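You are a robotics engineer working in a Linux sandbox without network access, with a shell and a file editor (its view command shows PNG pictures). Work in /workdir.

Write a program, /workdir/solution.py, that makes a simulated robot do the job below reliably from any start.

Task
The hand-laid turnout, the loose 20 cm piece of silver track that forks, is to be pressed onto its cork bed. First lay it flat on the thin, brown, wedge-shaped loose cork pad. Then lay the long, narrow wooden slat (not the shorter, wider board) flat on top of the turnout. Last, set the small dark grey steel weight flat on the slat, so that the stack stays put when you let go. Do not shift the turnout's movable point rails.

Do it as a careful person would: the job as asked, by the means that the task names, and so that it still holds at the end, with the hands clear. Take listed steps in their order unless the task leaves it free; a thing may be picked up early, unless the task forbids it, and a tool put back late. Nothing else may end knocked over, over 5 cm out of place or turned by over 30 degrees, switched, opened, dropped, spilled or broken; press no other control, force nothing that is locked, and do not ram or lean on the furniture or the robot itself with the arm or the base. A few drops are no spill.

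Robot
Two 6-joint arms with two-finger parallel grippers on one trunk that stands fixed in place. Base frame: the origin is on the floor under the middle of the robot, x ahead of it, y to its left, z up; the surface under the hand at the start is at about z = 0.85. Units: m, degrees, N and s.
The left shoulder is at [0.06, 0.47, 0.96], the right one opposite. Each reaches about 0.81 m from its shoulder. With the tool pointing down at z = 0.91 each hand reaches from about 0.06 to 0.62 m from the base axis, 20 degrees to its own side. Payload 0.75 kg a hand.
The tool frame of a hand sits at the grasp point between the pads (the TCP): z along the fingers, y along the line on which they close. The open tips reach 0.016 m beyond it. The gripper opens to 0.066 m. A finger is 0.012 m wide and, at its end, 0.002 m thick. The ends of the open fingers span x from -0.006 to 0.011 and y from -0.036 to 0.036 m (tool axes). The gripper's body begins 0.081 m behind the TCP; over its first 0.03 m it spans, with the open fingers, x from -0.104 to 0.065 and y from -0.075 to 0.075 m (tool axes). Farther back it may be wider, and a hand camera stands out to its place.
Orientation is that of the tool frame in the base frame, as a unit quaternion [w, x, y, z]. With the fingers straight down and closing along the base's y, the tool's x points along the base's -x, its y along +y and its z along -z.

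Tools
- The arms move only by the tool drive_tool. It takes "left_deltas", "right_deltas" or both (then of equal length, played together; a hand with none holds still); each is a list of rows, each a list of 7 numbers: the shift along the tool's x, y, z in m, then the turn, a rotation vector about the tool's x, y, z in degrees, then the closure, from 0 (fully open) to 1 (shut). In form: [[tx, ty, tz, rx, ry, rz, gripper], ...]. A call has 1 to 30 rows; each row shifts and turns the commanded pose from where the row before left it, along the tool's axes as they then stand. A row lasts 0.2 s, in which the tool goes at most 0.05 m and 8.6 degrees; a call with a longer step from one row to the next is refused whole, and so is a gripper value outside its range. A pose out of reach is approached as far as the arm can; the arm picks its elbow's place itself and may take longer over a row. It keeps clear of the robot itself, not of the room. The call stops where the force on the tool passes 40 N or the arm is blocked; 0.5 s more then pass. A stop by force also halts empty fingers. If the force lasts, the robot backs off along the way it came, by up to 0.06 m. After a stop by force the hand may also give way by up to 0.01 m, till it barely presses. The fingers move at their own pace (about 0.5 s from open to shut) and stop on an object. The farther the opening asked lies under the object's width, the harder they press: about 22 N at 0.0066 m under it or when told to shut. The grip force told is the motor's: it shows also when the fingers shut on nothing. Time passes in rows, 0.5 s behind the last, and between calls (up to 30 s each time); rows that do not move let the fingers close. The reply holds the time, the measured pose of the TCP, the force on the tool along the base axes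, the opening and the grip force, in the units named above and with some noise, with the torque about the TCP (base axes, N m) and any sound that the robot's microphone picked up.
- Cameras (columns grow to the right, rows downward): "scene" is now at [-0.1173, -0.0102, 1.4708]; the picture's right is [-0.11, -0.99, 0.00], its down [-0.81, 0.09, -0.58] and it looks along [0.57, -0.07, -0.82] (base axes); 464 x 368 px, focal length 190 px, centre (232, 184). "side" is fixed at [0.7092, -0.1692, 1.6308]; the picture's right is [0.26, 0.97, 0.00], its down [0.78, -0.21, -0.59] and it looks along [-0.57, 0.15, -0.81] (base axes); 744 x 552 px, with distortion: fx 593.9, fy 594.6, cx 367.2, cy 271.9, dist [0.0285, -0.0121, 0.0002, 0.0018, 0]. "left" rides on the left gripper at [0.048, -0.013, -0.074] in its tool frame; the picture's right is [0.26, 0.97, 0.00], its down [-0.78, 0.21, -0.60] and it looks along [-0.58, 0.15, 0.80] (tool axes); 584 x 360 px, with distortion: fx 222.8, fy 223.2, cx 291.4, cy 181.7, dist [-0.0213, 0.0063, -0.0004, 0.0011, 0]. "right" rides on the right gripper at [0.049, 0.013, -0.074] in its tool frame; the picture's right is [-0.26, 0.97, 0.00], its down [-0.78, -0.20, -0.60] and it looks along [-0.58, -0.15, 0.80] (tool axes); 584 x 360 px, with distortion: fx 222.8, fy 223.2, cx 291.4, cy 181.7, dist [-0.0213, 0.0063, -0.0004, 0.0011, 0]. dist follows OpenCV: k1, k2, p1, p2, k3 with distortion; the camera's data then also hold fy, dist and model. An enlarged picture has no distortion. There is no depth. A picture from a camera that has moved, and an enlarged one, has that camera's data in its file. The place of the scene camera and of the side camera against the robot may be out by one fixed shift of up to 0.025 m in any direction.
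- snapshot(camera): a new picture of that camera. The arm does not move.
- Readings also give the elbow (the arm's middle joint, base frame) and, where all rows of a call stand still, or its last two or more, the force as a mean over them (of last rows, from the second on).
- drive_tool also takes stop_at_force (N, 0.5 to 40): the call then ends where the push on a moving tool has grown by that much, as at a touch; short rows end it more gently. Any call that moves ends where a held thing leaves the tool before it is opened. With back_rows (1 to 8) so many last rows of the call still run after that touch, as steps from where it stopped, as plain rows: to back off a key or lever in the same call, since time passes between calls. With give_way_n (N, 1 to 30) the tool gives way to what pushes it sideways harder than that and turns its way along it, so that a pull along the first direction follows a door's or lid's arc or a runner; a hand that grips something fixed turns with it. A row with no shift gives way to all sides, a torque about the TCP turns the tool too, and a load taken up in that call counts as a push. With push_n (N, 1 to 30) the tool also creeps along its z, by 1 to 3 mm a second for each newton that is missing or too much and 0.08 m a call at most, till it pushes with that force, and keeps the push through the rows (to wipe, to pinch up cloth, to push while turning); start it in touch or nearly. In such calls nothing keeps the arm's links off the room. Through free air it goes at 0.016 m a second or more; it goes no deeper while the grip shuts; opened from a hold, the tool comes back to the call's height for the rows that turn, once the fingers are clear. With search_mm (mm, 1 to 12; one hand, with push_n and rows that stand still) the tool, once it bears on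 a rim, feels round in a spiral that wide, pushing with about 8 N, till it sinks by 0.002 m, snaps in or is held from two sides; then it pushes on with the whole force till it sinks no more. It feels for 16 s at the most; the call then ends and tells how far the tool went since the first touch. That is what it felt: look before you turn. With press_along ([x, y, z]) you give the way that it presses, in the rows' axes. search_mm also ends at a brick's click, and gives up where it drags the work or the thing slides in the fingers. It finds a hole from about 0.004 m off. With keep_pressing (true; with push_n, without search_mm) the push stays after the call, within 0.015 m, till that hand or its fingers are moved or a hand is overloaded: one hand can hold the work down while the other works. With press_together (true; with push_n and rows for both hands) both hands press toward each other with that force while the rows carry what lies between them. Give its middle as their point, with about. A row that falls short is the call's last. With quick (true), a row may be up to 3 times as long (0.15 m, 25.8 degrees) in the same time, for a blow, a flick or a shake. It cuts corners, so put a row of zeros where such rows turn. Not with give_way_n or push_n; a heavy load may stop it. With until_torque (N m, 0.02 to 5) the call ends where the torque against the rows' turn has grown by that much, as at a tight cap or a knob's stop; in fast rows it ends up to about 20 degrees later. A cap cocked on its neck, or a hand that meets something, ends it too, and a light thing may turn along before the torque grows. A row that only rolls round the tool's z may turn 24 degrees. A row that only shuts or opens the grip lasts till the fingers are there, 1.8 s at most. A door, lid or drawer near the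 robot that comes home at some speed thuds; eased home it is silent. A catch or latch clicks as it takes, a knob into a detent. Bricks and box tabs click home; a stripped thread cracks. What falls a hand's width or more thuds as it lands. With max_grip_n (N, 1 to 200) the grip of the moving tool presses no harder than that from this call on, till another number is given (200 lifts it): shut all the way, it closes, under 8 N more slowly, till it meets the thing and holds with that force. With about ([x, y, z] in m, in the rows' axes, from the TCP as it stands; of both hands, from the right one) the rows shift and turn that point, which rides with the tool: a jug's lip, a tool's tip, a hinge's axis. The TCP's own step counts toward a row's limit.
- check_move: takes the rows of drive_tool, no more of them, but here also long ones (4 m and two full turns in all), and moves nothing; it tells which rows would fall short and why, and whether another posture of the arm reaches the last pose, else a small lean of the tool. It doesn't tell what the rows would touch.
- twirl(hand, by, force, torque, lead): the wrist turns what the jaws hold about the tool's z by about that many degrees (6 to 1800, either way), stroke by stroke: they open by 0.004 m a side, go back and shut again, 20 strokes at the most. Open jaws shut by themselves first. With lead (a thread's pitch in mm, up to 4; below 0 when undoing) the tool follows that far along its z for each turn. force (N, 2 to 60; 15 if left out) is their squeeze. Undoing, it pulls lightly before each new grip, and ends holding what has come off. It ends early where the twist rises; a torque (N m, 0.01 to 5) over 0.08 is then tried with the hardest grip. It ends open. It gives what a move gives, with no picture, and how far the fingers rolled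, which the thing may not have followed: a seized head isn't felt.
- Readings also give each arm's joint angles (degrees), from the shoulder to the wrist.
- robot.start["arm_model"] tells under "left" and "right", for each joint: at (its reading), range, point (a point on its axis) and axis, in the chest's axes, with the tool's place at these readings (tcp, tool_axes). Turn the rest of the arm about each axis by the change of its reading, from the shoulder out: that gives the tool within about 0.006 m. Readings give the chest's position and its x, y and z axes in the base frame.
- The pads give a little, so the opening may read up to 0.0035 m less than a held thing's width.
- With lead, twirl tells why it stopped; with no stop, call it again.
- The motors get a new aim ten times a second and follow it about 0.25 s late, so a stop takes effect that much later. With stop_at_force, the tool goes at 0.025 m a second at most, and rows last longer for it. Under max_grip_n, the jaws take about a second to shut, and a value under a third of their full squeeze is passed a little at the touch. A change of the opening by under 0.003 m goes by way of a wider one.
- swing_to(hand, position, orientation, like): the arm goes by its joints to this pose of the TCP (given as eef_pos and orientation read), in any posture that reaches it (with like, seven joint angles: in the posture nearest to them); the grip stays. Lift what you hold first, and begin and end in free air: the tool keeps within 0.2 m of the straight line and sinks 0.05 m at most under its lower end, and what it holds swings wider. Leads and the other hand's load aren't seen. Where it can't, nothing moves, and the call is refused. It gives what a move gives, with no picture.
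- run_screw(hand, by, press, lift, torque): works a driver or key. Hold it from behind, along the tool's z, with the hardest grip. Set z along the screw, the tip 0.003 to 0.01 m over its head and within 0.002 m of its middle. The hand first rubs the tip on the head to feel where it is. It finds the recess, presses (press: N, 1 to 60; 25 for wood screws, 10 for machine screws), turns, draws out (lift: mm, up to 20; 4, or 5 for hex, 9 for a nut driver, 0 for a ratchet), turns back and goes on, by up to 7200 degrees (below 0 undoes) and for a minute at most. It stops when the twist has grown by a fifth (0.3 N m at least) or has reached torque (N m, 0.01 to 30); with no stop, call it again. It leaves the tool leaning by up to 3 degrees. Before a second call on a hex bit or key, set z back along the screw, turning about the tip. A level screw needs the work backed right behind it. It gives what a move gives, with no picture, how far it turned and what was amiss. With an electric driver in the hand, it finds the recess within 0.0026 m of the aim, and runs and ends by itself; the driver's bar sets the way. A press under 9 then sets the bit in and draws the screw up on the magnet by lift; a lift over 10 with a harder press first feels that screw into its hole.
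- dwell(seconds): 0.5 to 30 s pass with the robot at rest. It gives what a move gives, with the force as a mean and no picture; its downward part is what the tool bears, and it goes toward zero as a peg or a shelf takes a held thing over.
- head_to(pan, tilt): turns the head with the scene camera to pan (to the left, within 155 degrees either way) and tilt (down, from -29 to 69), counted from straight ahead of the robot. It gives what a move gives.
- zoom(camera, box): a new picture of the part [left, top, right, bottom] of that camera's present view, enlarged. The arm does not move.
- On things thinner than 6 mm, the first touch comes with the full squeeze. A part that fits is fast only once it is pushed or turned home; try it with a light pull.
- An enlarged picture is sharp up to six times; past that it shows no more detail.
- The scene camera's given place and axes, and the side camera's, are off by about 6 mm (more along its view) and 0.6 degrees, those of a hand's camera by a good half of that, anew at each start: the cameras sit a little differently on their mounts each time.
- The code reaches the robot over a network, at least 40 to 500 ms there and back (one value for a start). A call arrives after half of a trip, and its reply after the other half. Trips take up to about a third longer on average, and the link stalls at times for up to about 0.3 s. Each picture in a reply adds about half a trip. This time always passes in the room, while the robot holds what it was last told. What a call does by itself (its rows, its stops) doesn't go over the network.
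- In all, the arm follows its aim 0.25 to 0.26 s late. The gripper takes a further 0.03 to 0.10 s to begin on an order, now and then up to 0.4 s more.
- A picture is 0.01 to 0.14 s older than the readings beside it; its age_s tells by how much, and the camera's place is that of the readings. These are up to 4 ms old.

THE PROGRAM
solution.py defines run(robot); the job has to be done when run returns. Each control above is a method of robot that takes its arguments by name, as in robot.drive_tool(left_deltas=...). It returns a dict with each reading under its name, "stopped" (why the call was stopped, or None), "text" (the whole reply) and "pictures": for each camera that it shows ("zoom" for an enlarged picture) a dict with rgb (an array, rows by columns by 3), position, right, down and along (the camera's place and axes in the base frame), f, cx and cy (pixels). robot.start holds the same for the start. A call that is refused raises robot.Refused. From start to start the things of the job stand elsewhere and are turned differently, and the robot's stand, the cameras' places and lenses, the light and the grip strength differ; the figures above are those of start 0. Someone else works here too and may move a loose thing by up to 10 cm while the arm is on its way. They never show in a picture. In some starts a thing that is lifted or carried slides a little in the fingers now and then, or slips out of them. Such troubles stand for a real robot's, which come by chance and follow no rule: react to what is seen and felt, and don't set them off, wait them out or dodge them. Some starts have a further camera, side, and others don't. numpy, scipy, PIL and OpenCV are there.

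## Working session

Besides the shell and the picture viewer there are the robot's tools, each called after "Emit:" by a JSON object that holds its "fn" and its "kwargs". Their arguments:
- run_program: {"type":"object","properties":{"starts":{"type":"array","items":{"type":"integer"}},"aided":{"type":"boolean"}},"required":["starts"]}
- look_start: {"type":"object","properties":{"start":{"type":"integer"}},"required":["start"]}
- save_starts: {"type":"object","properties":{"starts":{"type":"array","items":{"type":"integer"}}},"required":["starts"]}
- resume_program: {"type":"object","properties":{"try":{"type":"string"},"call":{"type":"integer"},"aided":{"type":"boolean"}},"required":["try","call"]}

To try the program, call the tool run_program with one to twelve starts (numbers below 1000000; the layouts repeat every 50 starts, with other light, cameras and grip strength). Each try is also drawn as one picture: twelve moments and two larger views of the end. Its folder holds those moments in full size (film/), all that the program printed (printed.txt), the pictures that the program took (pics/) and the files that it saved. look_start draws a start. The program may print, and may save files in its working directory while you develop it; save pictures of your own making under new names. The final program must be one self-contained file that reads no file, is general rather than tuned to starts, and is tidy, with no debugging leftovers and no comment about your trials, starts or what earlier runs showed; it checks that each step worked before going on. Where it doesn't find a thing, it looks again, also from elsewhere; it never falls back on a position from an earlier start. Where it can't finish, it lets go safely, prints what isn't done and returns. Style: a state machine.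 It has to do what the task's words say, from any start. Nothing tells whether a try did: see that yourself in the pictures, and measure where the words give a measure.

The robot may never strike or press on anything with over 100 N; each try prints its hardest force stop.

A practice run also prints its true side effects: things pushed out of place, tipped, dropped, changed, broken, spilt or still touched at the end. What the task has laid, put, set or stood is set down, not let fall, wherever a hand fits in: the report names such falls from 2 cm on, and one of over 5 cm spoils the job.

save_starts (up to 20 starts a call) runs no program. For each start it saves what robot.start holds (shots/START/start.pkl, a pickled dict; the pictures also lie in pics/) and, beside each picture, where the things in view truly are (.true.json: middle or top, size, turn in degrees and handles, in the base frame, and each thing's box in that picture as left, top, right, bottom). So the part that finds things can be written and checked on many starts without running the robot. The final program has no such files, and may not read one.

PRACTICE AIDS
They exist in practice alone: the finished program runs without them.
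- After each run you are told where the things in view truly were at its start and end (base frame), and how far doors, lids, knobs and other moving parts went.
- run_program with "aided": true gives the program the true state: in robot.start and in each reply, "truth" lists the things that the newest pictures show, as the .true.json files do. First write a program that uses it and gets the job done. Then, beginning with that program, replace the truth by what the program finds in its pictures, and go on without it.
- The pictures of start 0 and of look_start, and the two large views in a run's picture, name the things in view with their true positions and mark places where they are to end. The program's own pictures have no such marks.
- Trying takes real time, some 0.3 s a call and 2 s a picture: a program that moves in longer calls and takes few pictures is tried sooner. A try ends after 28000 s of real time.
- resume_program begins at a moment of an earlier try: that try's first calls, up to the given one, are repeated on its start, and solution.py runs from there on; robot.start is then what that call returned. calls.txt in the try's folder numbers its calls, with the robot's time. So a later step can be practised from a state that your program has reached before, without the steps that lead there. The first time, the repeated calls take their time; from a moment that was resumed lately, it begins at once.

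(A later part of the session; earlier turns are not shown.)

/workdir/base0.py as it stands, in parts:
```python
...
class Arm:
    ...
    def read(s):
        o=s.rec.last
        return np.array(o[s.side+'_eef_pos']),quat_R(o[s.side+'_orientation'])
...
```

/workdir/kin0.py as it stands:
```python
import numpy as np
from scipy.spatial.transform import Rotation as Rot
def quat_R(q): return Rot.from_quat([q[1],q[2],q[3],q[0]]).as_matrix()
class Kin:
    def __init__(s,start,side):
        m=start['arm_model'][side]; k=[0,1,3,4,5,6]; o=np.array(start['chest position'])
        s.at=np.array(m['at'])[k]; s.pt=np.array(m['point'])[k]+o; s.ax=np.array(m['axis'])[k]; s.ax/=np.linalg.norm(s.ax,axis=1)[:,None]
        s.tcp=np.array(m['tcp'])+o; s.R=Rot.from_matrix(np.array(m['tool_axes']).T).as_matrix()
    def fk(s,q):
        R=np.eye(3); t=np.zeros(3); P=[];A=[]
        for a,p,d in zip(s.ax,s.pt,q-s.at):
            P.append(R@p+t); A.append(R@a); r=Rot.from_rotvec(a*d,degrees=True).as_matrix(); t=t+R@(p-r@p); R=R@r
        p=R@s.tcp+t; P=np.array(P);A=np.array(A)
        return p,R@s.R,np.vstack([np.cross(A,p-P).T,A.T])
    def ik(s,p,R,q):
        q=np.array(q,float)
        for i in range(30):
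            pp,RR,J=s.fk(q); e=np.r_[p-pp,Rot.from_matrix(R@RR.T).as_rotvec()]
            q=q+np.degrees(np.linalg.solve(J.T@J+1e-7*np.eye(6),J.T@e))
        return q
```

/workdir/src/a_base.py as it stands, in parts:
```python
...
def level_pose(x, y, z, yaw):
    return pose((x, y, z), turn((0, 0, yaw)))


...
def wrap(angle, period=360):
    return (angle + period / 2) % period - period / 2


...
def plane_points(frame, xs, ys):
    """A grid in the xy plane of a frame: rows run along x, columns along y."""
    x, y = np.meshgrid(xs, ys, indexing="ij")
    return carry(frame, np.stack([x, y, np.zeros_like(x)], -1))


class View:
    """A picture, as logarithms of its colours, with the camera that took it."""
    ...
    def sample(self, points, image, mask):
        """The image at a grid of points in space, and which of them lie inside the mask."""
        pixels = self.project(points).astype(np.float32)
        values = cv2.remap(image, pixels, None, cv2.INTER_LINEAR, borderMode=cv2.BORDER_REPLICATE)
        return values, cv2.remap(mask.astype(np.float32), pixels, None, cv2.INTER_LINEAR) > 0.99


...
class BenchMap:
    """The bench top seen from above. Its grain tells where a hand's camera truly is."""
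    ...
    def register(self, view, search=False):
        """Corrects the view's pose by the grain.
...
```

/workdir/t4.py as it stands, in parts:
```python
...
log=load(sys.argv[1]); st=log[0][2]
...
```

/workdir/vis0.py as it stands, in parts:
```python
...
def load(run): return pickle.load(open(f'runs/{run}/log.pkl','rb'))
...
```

View /workdir/start0/pics/000_scene.png

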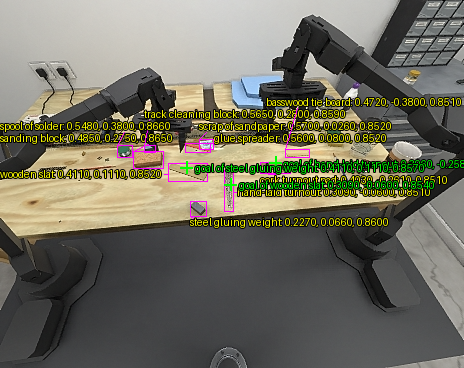

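View /workdir/start0/pics/000_side.png

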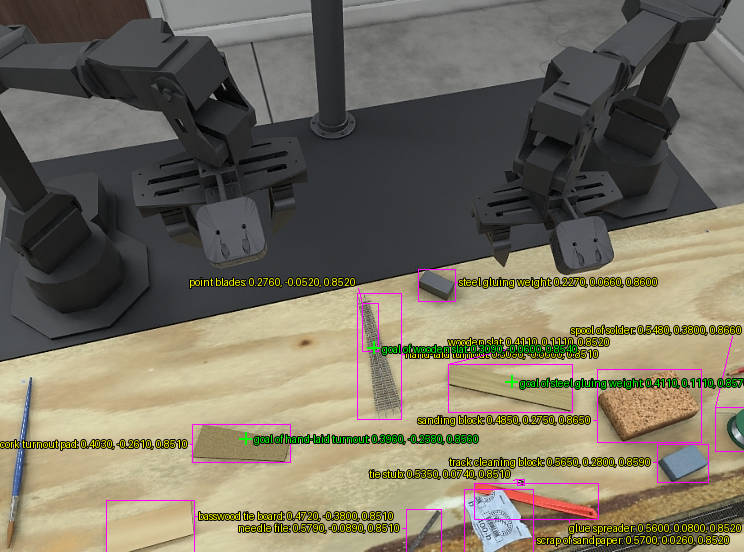

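```bash
cd /workdir; ls v runs/006_start4 runs/006_start4/pics; cat runs/006_start4/trace.txt; cat t4.py | head -50; python3 -c "
import pickle
L=pickle.load(open('runs/006_start4/log.pkl','rb'))
print([n for n,k,o in L])
print(L[4][2]['truth'])
print(L[0][2].keys())
"
```

```text
runs/006_start4:
calls.txt
film
film.png
log.pkl
pics
printed.txt
solution.py
trace.txt

runs/006_start4/pics:
000_left.json
000_left.png
000_right.json
000_right.png
000_scene.json
000_scene.png
000_side.json
000_side.png
004_scene.json
004_scene.png
005_zoom.json
005_zoom.png
006_zoom.json
006_zoom.png
009_right.json
009_right.png
011_right.json
011_right.png
014_right.json
014_right.png
018_right.json
018_right.png
020_right.json
020_right.png
023_right.json
023_right.png
028_left.json
028_left.png
030_left.json
030_left.png
032_left.json
032_left.png
037_left.json
037_left.png
039_left.json
039_left.png
042_left.json
042_left.png

v:
a.png
b.png
hand.png
left_f.png
right_f.png
scene.png
side.png
r hand 0.1 pred [-0.34  0.16 -2.59] [ 0.2   0.13 -0.18] seen [ 1.3   0.99 -2.65] [ 0.12  0.27 -0.2 ] True 0.90 92348 lag [-0.24 -0.49 -0.2  -0.1  -1.32 -0.01] [0.2  2.5  2.61 0.33 0.3  0.2 ]
r hand 0.045 pred [-0.41 -0.71 -1.66] [-0.56  0.06 -0.04] seen [-0.43 -0.76 -2.16] [-0.41  0.08 -0.03] True 0.89 54360 lag [-0.15 -0.49 -0.51 -0.1  -1.32 -0.01] [ 0.2   2.8   2.61 -0.04  0.77  0.2 ]
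r hand 0.012 pred [-1.26 -1.55 -7.97] [-0.64  0.3  -0.03] seen [-1.16 -1.74 -8.52] [-0.69  0.32 -0.03] True 0.83 23770 lag [-0.15 -0.1   0.18 -0.21 -1.32 -0.01] [ 0.26  2.8   2.61 -0.04  0.33  0.2 ]
r cork 0.1 pred [0.22 1.8  3.49] [ 0.62 -0.07 -0.13] seen [-4.   -3.62  4.17] [ 0.54 -0.34 -0.09] True 0.90 82170 lag [-0.17 -0.32 -0.25 -0.14 -1.2  -0.01] [0.14 2.64 2.38 0.04 0.35 0.28]
r cork 0.045 pred [-0.78 -0.77 -5.61] [-0.61  0.28  0.18] seen [-0.29 -0.59 -6.72] [-0.56  0.37  0.17] True 0.90 41856 lag [-0.17  0.23 -0.09 -0.14 -1.2  -0.01] [0.18 2.64 2.38 0.04 0.29 0.13]
r cork 0.012 pred [ 0.82 -0.7  -0.94] [ 0.07 -0.    0.1 ] seen [ 0.73 -0.49 -0.99] [-0.05  0.02 -0.02] True 0.89 23160 lag [-0.17  0.24  0.1  -0.14 -1.2  -0.26] [0.18 2.64 2.38 0.04 0.05 0.13]
l wood 0.1 pred [ 0.6  0.6 -1.2] [0.15 0.17 0.19] seen [12.16  4.78  0.51] [ 1.26 -0.95 -1.63] True 0.87 73818 lag [-0.2   0.38 -0.2  -0.07 -0.1  -0.2 ] [0.12 2.5  0.66 0.1  0.42 0.32]
l wood 0.045 pred [-0.53 -1.12  0.71] [-0.08 -0.63 -0.26] seen [-1.35 -0.63 -0.23] [-0.03 -0.42 -0.07] True 0.84 49532 lag [ 0.06 -0.08  0.3  -0.3  -0.27 -0.11] [ 0.12  2.5   0.66  0.1  -0.27  0.32]
l wood 0.012 pred [ 0.17 -0.92 -0.06] [-0.27  0.4   0.  ] seen [ 0.4  -0.75 -0.33] [-0.29  0.39  0.01] True 0.77 31296 lag [ 0.02  0.19 -0.08  0.18 -0.27 -0.11] [0.02 2.5  0.66 0.18 0.1  0.01]
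l stee 0.1 pred [-0.89  1.11 -2.36] [ 0.31  0.33 -0.29] seen [ 0.58 -4.83 -1.26] [ 0.29  0.07 -0.42] True 0.92 77917 lag [-0.11  0.25 -0.08 -0.08 -0.04 -0.43] [ 0.02  2.92  0.9  -0.01  0.1   0.01]
l stee 0.045 pred [-2.15 -1.29  0.75] [-0.05 -0.04  0.23] seen [-1.93 -0.9   0.09] [-0.04  0.03  0.21] True 0.91 57889 lag [-0.11  0.02  0.19 -0.07 -0.04 -0.43] [ 0.29  2.92  0.9  -0.01  0.    0.07]
l stee 0.026 pred [ 0.15  0.56 -0.55] [0.16 0.12 0.26] seen [-0.06  0.51 -0.52] [0.11 0.24 0.29] True 0.91 45969 lag [-0.11  0.13  0.09 -0.16 -0.04 -0.43] [ 0.25  2.92  0.9  -0.01  0.19  0.3 ]
from vis0 import *
from kin0 import *
from scipy.optimize import least_squares
import sys
np.set_printoptions(suppress=True,linewidth=200,precision=2)
log=load(sys.argv[1]); st=log[0][2]
K={s:Kin(st,s) for s in ('left','right')}
Z=[View(o['pictures']['zoom']) for n,k,o in log if n=='zoom']
mp=Map(Z[:2]); obs=[]
for n,k,o in log:
    if n=='drive_tool': last=o
    if n=='snapshot' and k['camera']!='scene':
        s=k['camera']; v=View(o['pictures'][s]); p0,R0=v.pos.copy(),v.R.copy()
        ncc,sd=mp.register(v)
        tcp=np.array(last[s+'_eef_pos']); Rt=quat_R(last[s+'_orientation']); q=np.array(last[s+'_joint angles'])[[0,1,3,4,5,6]]
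        fk=K[s].fk(q)
        dR=v.R@R0.T; tt=v.pos+dR@(tcp-p0)
        print(s[0],q,'fk-read',(fk[0]-tcp)*1e3,Rot.from_matrix(fk[1]@Rt.T).as_rotvec(degrees=True),'true-read',(tt-tcp)*1e3,Rot.from_matrix(dR).as_rotvec(degrees=True),'%.2f'%ncc, Rt.T@(p0-tcp)*1e3)
        obs.append((s,K[s].ik(tcp,Rt,q),tt,dR@Rt))
def res(x,pr=False):
    r=[]
    for s,q,p,R in obs:
        y=x[7:19] if s=='left' else x[19:31]
        pp,RR,_=K[s].fk(q+y[:6]); pp=pp+RR@y[6:9]/1e3; RR=RR@Rot.from_rotvec(y[9:12],degrees=True).as_matrix()
        G=Rot.from_rotvec(x[3:6],degrees=True).as_matrix(); c=np.array([0.35,0,0.85])
        pp=c+G@(pp-c)*(1+x[6]/100)+x[:3]/1e3; RR=G@RR
        e=np.r_[(pp-p)*1e3,Rot.from_matrix(RR@R.T).as_rotvec(degrees=True)]
        if pr: print(s[0],e)
        r+=list(e/[.4,.4,.4,.1,.1,.1])
    return np.r_[r,x/np.r_[15,15,3,.5,.5,.5,2,([2]*6+[2]*3+[.3]*3)*2]]
x=least_squares(res,np.zeros(31)).x; res(x,True); print(x[:7],x[7:19],x[19:],sep='\n')
['start', 'swing_to', 'swing_to', 'head_to', 'snapshot', 'zoom', 'zoom', 'drive_tool', 'snapshot', 'drive_tool', 'snapshot', 'drive_tool', 'snapshot', 'drive_tool', 'drive_tool', 'snapshot', 'drive_tool', 'snapshot', 'drive_tool', 'snapshot', 'drive_tool', 'swing_to', 'drive_tool', 'snapshot', 'drive_tool', 'snapshot', 'drive_tool', 'snapshot', 'drive_tool', 'drive_tool', 'snapshot', 'drive_tool', 'snapshot', 'drive_tool', 'snapshot', 'drive_tool', 'swing_to']
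[{'name': 'hand-laid turnout', 'centre': [0.409, 0.04, 0.851], 'size': [0.037, 0.003, 0.202], 'yaw': -90.0, 'tilt': 90, 'foot_top_z': [0.85, 0.853]}, {'name': 'cork turnout pad', 'centre': [0.336, -0.061, 0.851], 'size': [0.12, 0.044, 0.003], 'yaw': 45.0, 'tilt': 0, 'foot_top_z': [0.85, 0.853]}, {'name': 'wooden slat', 'centre': [0.458, 0.274, 0.852], 'size': [0.168, 0.032, 0.004], 'yaw': 98.0, 'tilt': 0, 'foot_top_z': [0.85, 0.854]}, {'name': 'steel gluing weight', 'centre': [0.438, 0.107, 0.86], 'size': [0.05, 0.025, 0.02], 'yaw': 42.0, 'tilt': 0, 'foot_top_z': [0.85, 0.87]}, {'name': 'tie stain jar lid', 'centre': [0.44, -0.51, 0.895], 'size': [0.04, 0.04, 0.012], 'yaw': -90.0, 'tilt': 0, 'foot_top_z': [0.889, 0.901]}, {'name': 'art brush', 'centre': [0.44, -0.435, 0.855], 'size': [0.225, 0.009, 0.01], 'yaw': -2.0, 'tilt': 0, 'foot_top_z': [0.85, 0.86]}, {'name': 'tie stain jar', 'centre': [0.44, -0.51, 0.874], 'size': [0.048, 0.048, 0.048], 'yaw': -90.0, 'tilt': 0, 'foot_top_z': [0.85, 0.898]}, {'name': 'teaspoon', 'centre': [0.34, -0.55, 0.857], 'size': [0.14, 0.029, 0.014], 'yaw': -85.0, 'tilt': 0, 'foot_top_z': [0.85, 0.864], 'handles': [[0.338, -0.531, 0.857]]}, {'name': 'paper cup', 'centre': [0.44, -0.64, 0.906], 'size': [0.09, 0.088, 0.112], 'yaw': -90.0, 'tilt': 0, 'foot_top_z': [0.85, 0.962]}, {'name': 'sanding block', 'centre': [0.585, 0.375, 0.865], 'size': [0.11, 0.062, 0.03], 'yaw': -86.0, 'tilt': 0, 'foot_top_z': [0.85, 0.88]}, {'name': 'tumbler', 'centre': [0.54, -0.55, 0.896], 'size': [0.08, 0.078, 0.092], 'yaw': -90.0, 'tilt': 0, 'foot_top_z': [0.85, 0.942]}, {'name': 'basswood tie board', 'centre': [0.572, -0.28, 0.851], 'size': [0.1, 0.04, 0.003], 'yaw': -90.0, 'tilt': 0, 'foot_top_z': [0.85, 0.853]}, {'name': 'throw bar', 'centre': [0.323, 0.052,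 0.851], 'handles': [[0.323, 0.062, 0.851]], 'moves': 'slides', 'axis': [0.0, 1.0, 0.0], 'now': 0.0, 'shut_open': [0.0, 0.002]}, {'name': 'point blades', 'centre': [0.376, 0.048, 0.852], 'moves': 'turns', 'axis': [0.0, 0.0, -1.0], 'pivot': [0.41, 0.047, 0.852], 'now': 0.0, 'shut_open': [0.0, 1.0]}]
dict_keys(['stopped', 'text', 't', 'left_eef_pos', 'left_orientation', 'left_ft_force', 'left_torque', 'left_gripper_width', 'left_grasp_force', 'left_joint angles', 'left_elbow', 'right_eef_pos', 'right_orientation', 'right_ft_force', 'right_torque', 'right_gripper_width', 'right_grasp_force', 'right_joint angles', 'right_elbow', 'chest position', 'chest axes', 'head pan, tilt', 'truth', 'pictures', 'arm_model'])
```

```bash
cd /workdir; cat > lab.py <<'EOF'
import pickle, glob, sys, time
SRC=''.join(open('/workdir/src/'+f).read() for f in sorted(__import__('os').listdir('/workdir/src')) if f[0] in 'abc' and f.endswith('.py'))
exec(SRC)
np.set_printoptions(suppress=True, linewidth=200, precision=2)
def load(d): return pickle.load(open(f'/workdir/runs/{d}/log.pkl','rb'))
RUNS=['005_start3']+[f'006_start{k}' for k in range(4,16)]
def show(log): 
    return np.clip(np.exp(log)-4,0,255).astype(np.uint8)[...,::-1]
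def ortho(log): return np.ascontiguousarray(show(log)[::-1,::-1])
EOF
cat > t5.py <<'EOF'
from lab import *
ims=[]
for r in RUNS[:4]:
    L=load(r); b=BenchMap([View(o['pictures']['zoom']) for n,k,o in L if n=='zoom'][:2]); ims.append(ortho(b.log))
cv2.imwrite('v/a.png',np.vstack([np.hstack(ims[:2]),np.hstack(ims[2:])]))
EOF
python3 t5.py
```

```text
(no output)
```

View /workdir/v/a.png

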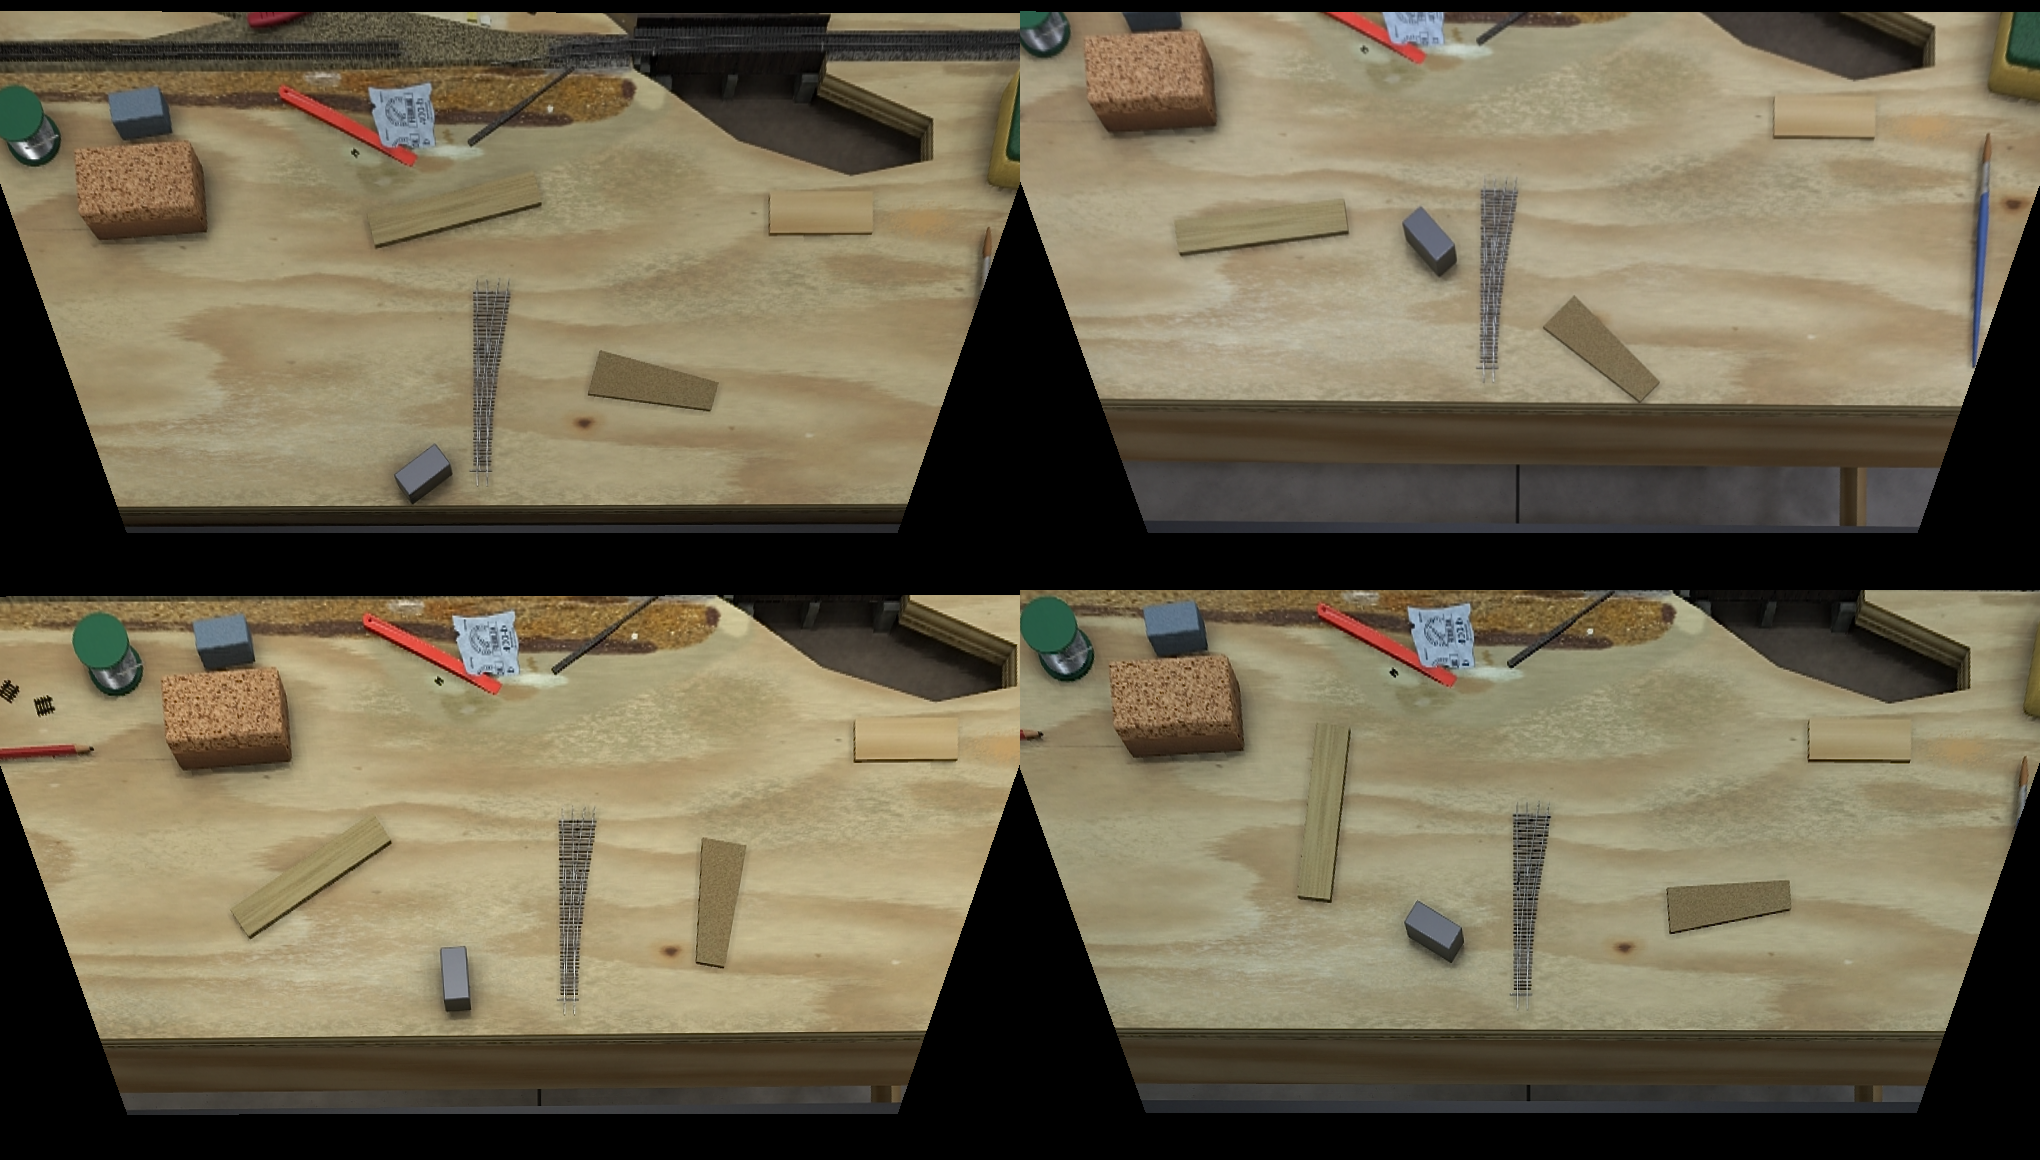

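```bash
cd /workdir; cat > t6.py <<'EOF'
from lab import *
L=load(sys.argv[1])
ims=[o['pictures'][k['camera']]['rgb'][...,::-1] for n,k,o in L if n=='snapshot' and k['camera']!='scene']
cv2.imwrite('v/a.png',np.vstack([np.hstack(ims[i*3:i*3+3]) for i in range(4)]))
EOF
python3 t6.py 006_start5
```

```text
(no output)
```

View /workdir/v/a.png

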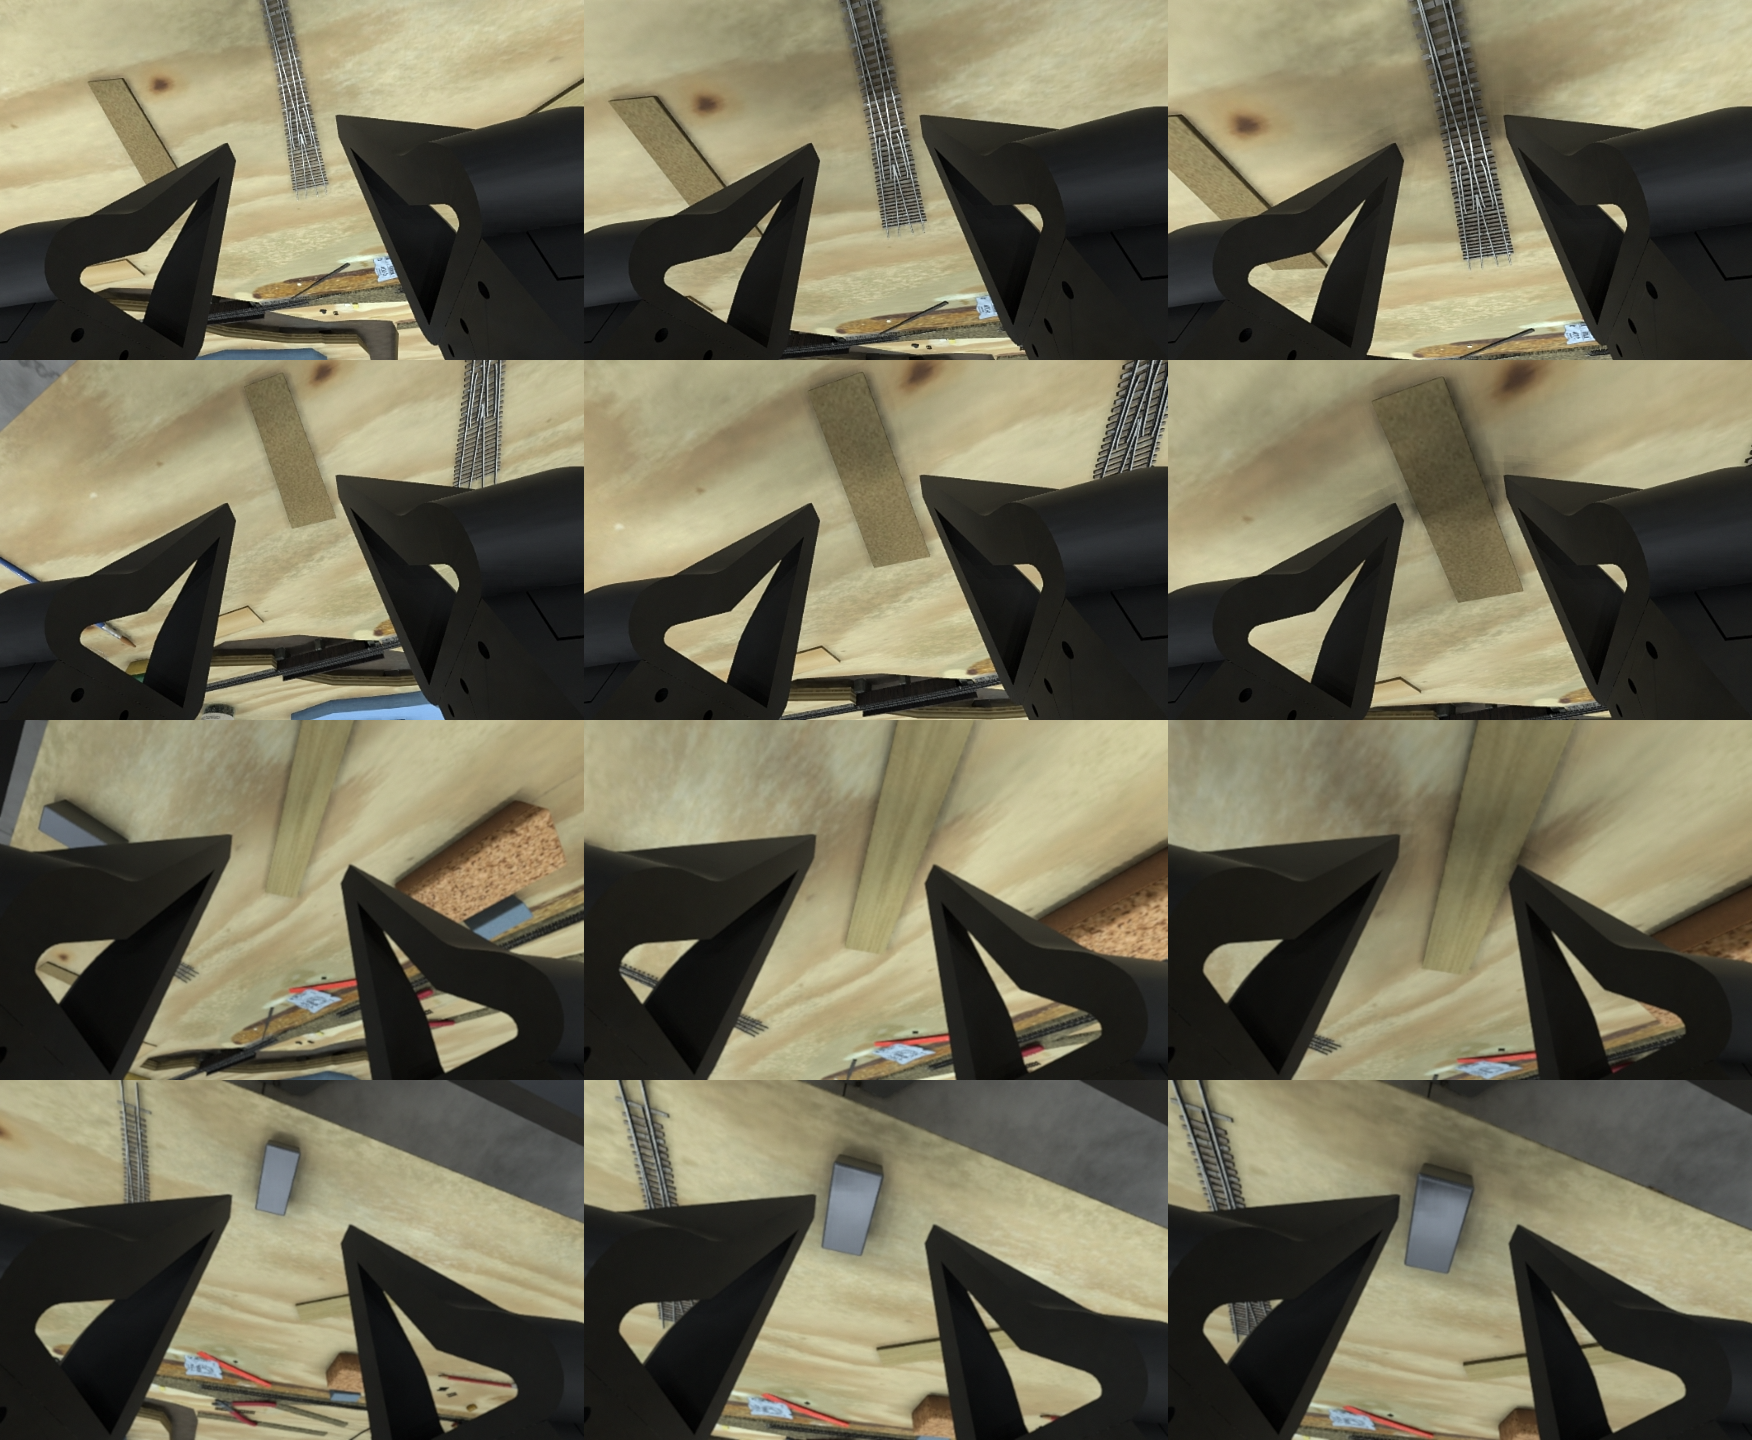

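```bash
cd /workdir; cat > t5.py <<'EOF'
from lab import *
rows=[]
def nm(a,lo,hi): return np.clip((a-lo)/(hi-lo)*255,0,255).astype(np.uint8)[::-1,::-1]
for r in RUNS[4:8]:
    L=load(r); b=BenchMap([View(o['pictures']['zoom']) for n,k,o in L if n=='zoom'][:2]); l=b.log[40:500,170:850]; l=l-np.median(b.log[b.wood],0)
    rows.append(np.hstack([nm(l[...,2],-.8,.3),nm(l[...,2]-(l[...,0]+l[...,1])/2,-.3,.5),nm(l[...,1]-l[...,0],-.12,.12)]))
cv2.imwrite('v/a.png',np.vstack(rows))
EOF
python3 t5.py
```

```text
(no output)
```

View /workdir/v/a.png

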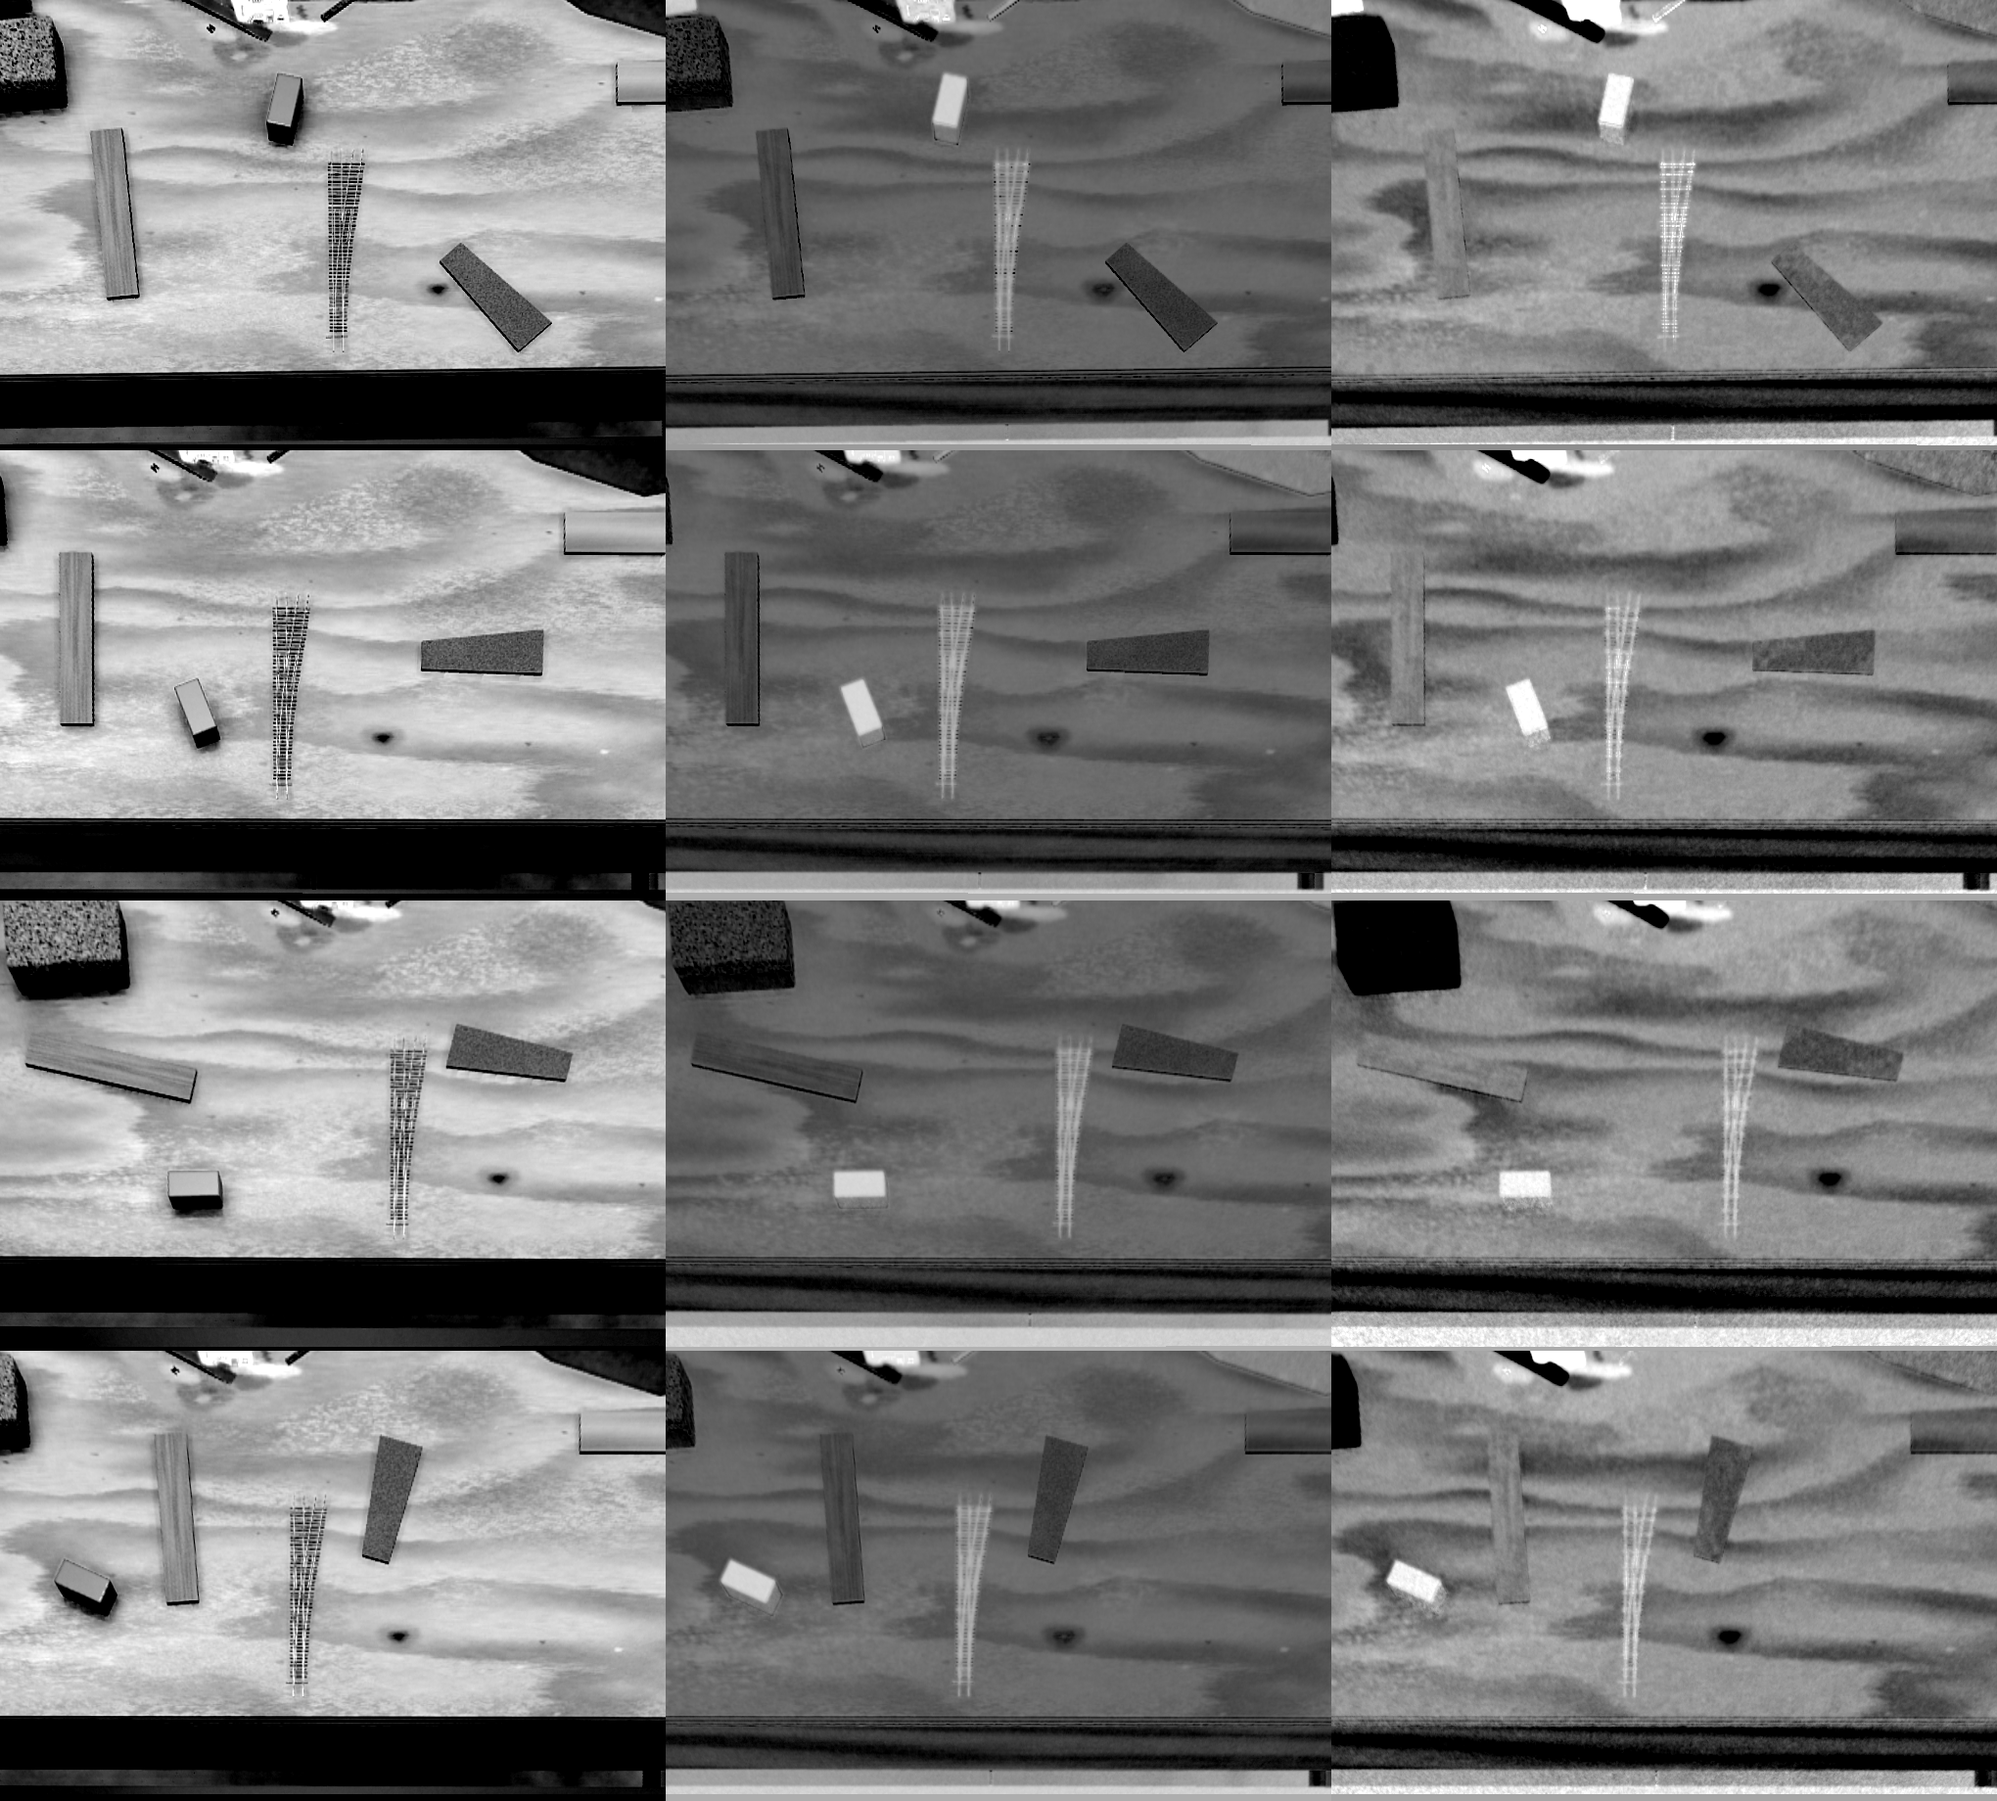

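```bash
cd /workdir; cat > t7.py <<'EOF'
from lab import *
import json
for k in range(30):
    T={}
    for f in glob.glob(f'shots/{k}/**/*.true.json',recursive=True):
        d=json.load(open(f)); d=d if isinstance(d,list) else d.get('things',d.get('truth'))
        for t in d: T[t['name']]=t
    s=''
    for n in ('hand-laid turnout','cork turnout pad','wooden slat','steel gluing weight'):
        if n not in T: s+=' | missing          '; continue
        c=np.array(T[n]['centre'][:2]); yaw=0 if n[0]=='h' else T[n]['yaw']
        r=[np.linalg.norm(c-[0.06,y]) for y in (.47,-.47)]; a=[abs(wrap(np.degrees(np.arctan2(c[1]-y,c[0]-.06))-yaw,180)) for y in (.47,-.47)]
        s+=f' | {n[0]} L{r[0]*1e3:4.0f}/{a[0]:2.0f} R{r[1]*1e3:4.0f}/{a[1]:2.0f}'+('*' if min(r)>.565 else ' ')
    print(f'{k:2d}',s)
EOF
python3 t7.py
cat > t8.py <<'EOF'
from lab import *
rows=[]
for r in ['006_start5','006_start9','006_start12']:
    L=load(r); b=BenchMap([View(o['pictures']['zoom']) for n,k,o in L if n=='zoom'][:2])
    T={t['name']:t for t in L[4][2]['truth']}
    vs=[View(o['pictures']['right']) for n,k,o in L if n=='snapshot' and k['camera']=='right']
    v=vs[0]; print(b.register(v,True) is not None)
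    c=T['hand-laid turnout']['centre']
    P=plane_points(level_pose(c[0],c[1],.852,90),np.arange(-.04,.04,.00016),np.arange(-.13,.13,.00016))
    rows.append(show(v.sample(P,v.log,v.clear)[0]))
    if r=='006_start12':
        v=vs[1]; b.register(v,True); rows.append(show(v.sample(P,v.log,v.clear)[0]))
cv2.imwrite('v/a.png',np.vstack(rows[1:]))
EOF
python3 t8.py
```

```text
 0  | h L 586/65 R 480/59  | c L 807/50 R 402/34  | w L 502/72 R 679/ 3  | s L 437/68 R 561/29 
 1  | h L 566/58 R 549/57  | c L 688/31 R 545/68  | w L 460/11 R 749/88  | s L 547/55 R 667/46 
 2  | h L 609/61 R 507/54  | c L 758/31 R 333/36  | w L 535/32 R 700/49  | s L 479/57 R 652/11 
 3  | h L 497/60 R 568/64  | c L 635/37 R 428/19  | w L 573/33 R 688/51* | s L 396/14 R 596/52 
 4  | h L 554/51 R 618/56  | c L 598/72 R 493/11  | w L 444/56 R 844/36  | s L 524/86 R 690/15 
 5  | h L 609/61 R 507/54  | c L 728/54 R 414/53  | w L 430/18 R 750/60  | s L 469/65 R 577/63 
 6  | h L 566/58 R 549/57  | c L 736/20 R 401/52  | w L 477/29 R 767/67  | s L 469/66 R 615/ 5 
 7  | h L 566/58 R 549/57  | c L 677/72 R 404/11  | w L 419/41 R 770/59  | s L 603/30 R 677/64*
 8  | h L 524/55 R 591/60  | c L 708/31 R 473/45  | w L 416/32 R 803/64  | s L 437/72 R 661/44 
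 9  | h L 609/61 R 507/54  | c L 734/45 R 488/37  | w L 435/70 R 797/15  | s L 399/36 R 666/22 
10  | h L 524/55 R 591/60  | c L 641/36 R 588/64* | w L 479/42 R 743/56  | s L 367/80 R 788/ 3 
11  | h L 541/63 R 523/62  | c L 630/70 R 427/55  | w L 445/25 R 764/74  | s L 341/28 R 698/82 
12  | h L 586/65 R 480/59  | c L 711/23 R 316/29  | w L 465/52 R 707/52  | s L 488/22 R 628/88 
13  | h L 566/58 R 549/57  | c L 658/82 R 476/13  | w L 559/19 R 746/71  | s L 468/23 R 664/46 
14  | h L 541/63 R 523/62  | c L 726/32 R 395/37  | w L 444/66 R 737/37  | s L 365/51 R 648/83 
15  | h L 609/61 R 507/54  | c L 676/20 R 380/37  | w L 554/67 R 647/10  | s L 463/31 R 598/87 
16  | h L 554/51 R 618/56  | c L 711/75 R 427/ 4  | w L 453/44 R 834/44  | s L 526/43 R 762/45 
17  | h L 609/61 R 507/54  | c L 790/14 R 483/74  | w L 472/72 R 701/ 3  | s L 586/51 R 564/59 
18  | h L 609/61 R 507/54  | c L 779/84 R 452/ 1  | w L 484/52 R 753/32  | s L 468/14 R 634/78 
19  | h L 586/65 R 480/59  | c L 739/19 R 447/59  | w L 484/43 R 701/60  | s L 559/44 R 625/61 
20  | h L 566/58 R 549/57  | c L 757/10 R 471/87  | w L 615/40 R 672/47* | s L 525/61 R 664/15 
21  | h L 524/55 R 591/60  | c L 574/84 R 495/27  | w L 528/67 R 765/25  | s L 401/19 R 645/35 
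22  | h L 497/60 R 568/64  | c L 573/66 R 458/17  | w L 348/66 R 805/12  | s L 488/32 R 663/77 
23  | h L 566/58 R 549/57  | c L 728/83 R 483/17  | w L 591/59 R 730/31* | s L 474/40 R 659/29 
24  | h L 593/54 R 577/53* | c L 752/77 R 495/18  | w L 617/37 R 769/59* | s L 488/79 R 787/ 9 
25  | h L 609/61 R 507/54  | c L 802/16 R 451/77  | w L 481/50 R 657/60  | s L 552/14 R 550/48 
26  | h L 635/57 R 538/50  | c L 729/40 R 466/62  | w L 601/28 R 685/59* | s L 473/72 R 650/ 4 
27  | h L 635/57 R 538/50  | c L 783/29 R 332/43  | w L 553/ 3 R 689/86  | s L 428/29 R 647/30 
28  | h L 566/58 R 549/57  | c L 714/37 R 476/65  | w L 592/41 R 715/48* | s L 485/86 R 566/41 
29  | h L 586/65 R 480/59  | c L 626/59 R 386/76  | w L 561/76 R 653/ 3  | s L 495/17 R 594/77 
True
True
True
```

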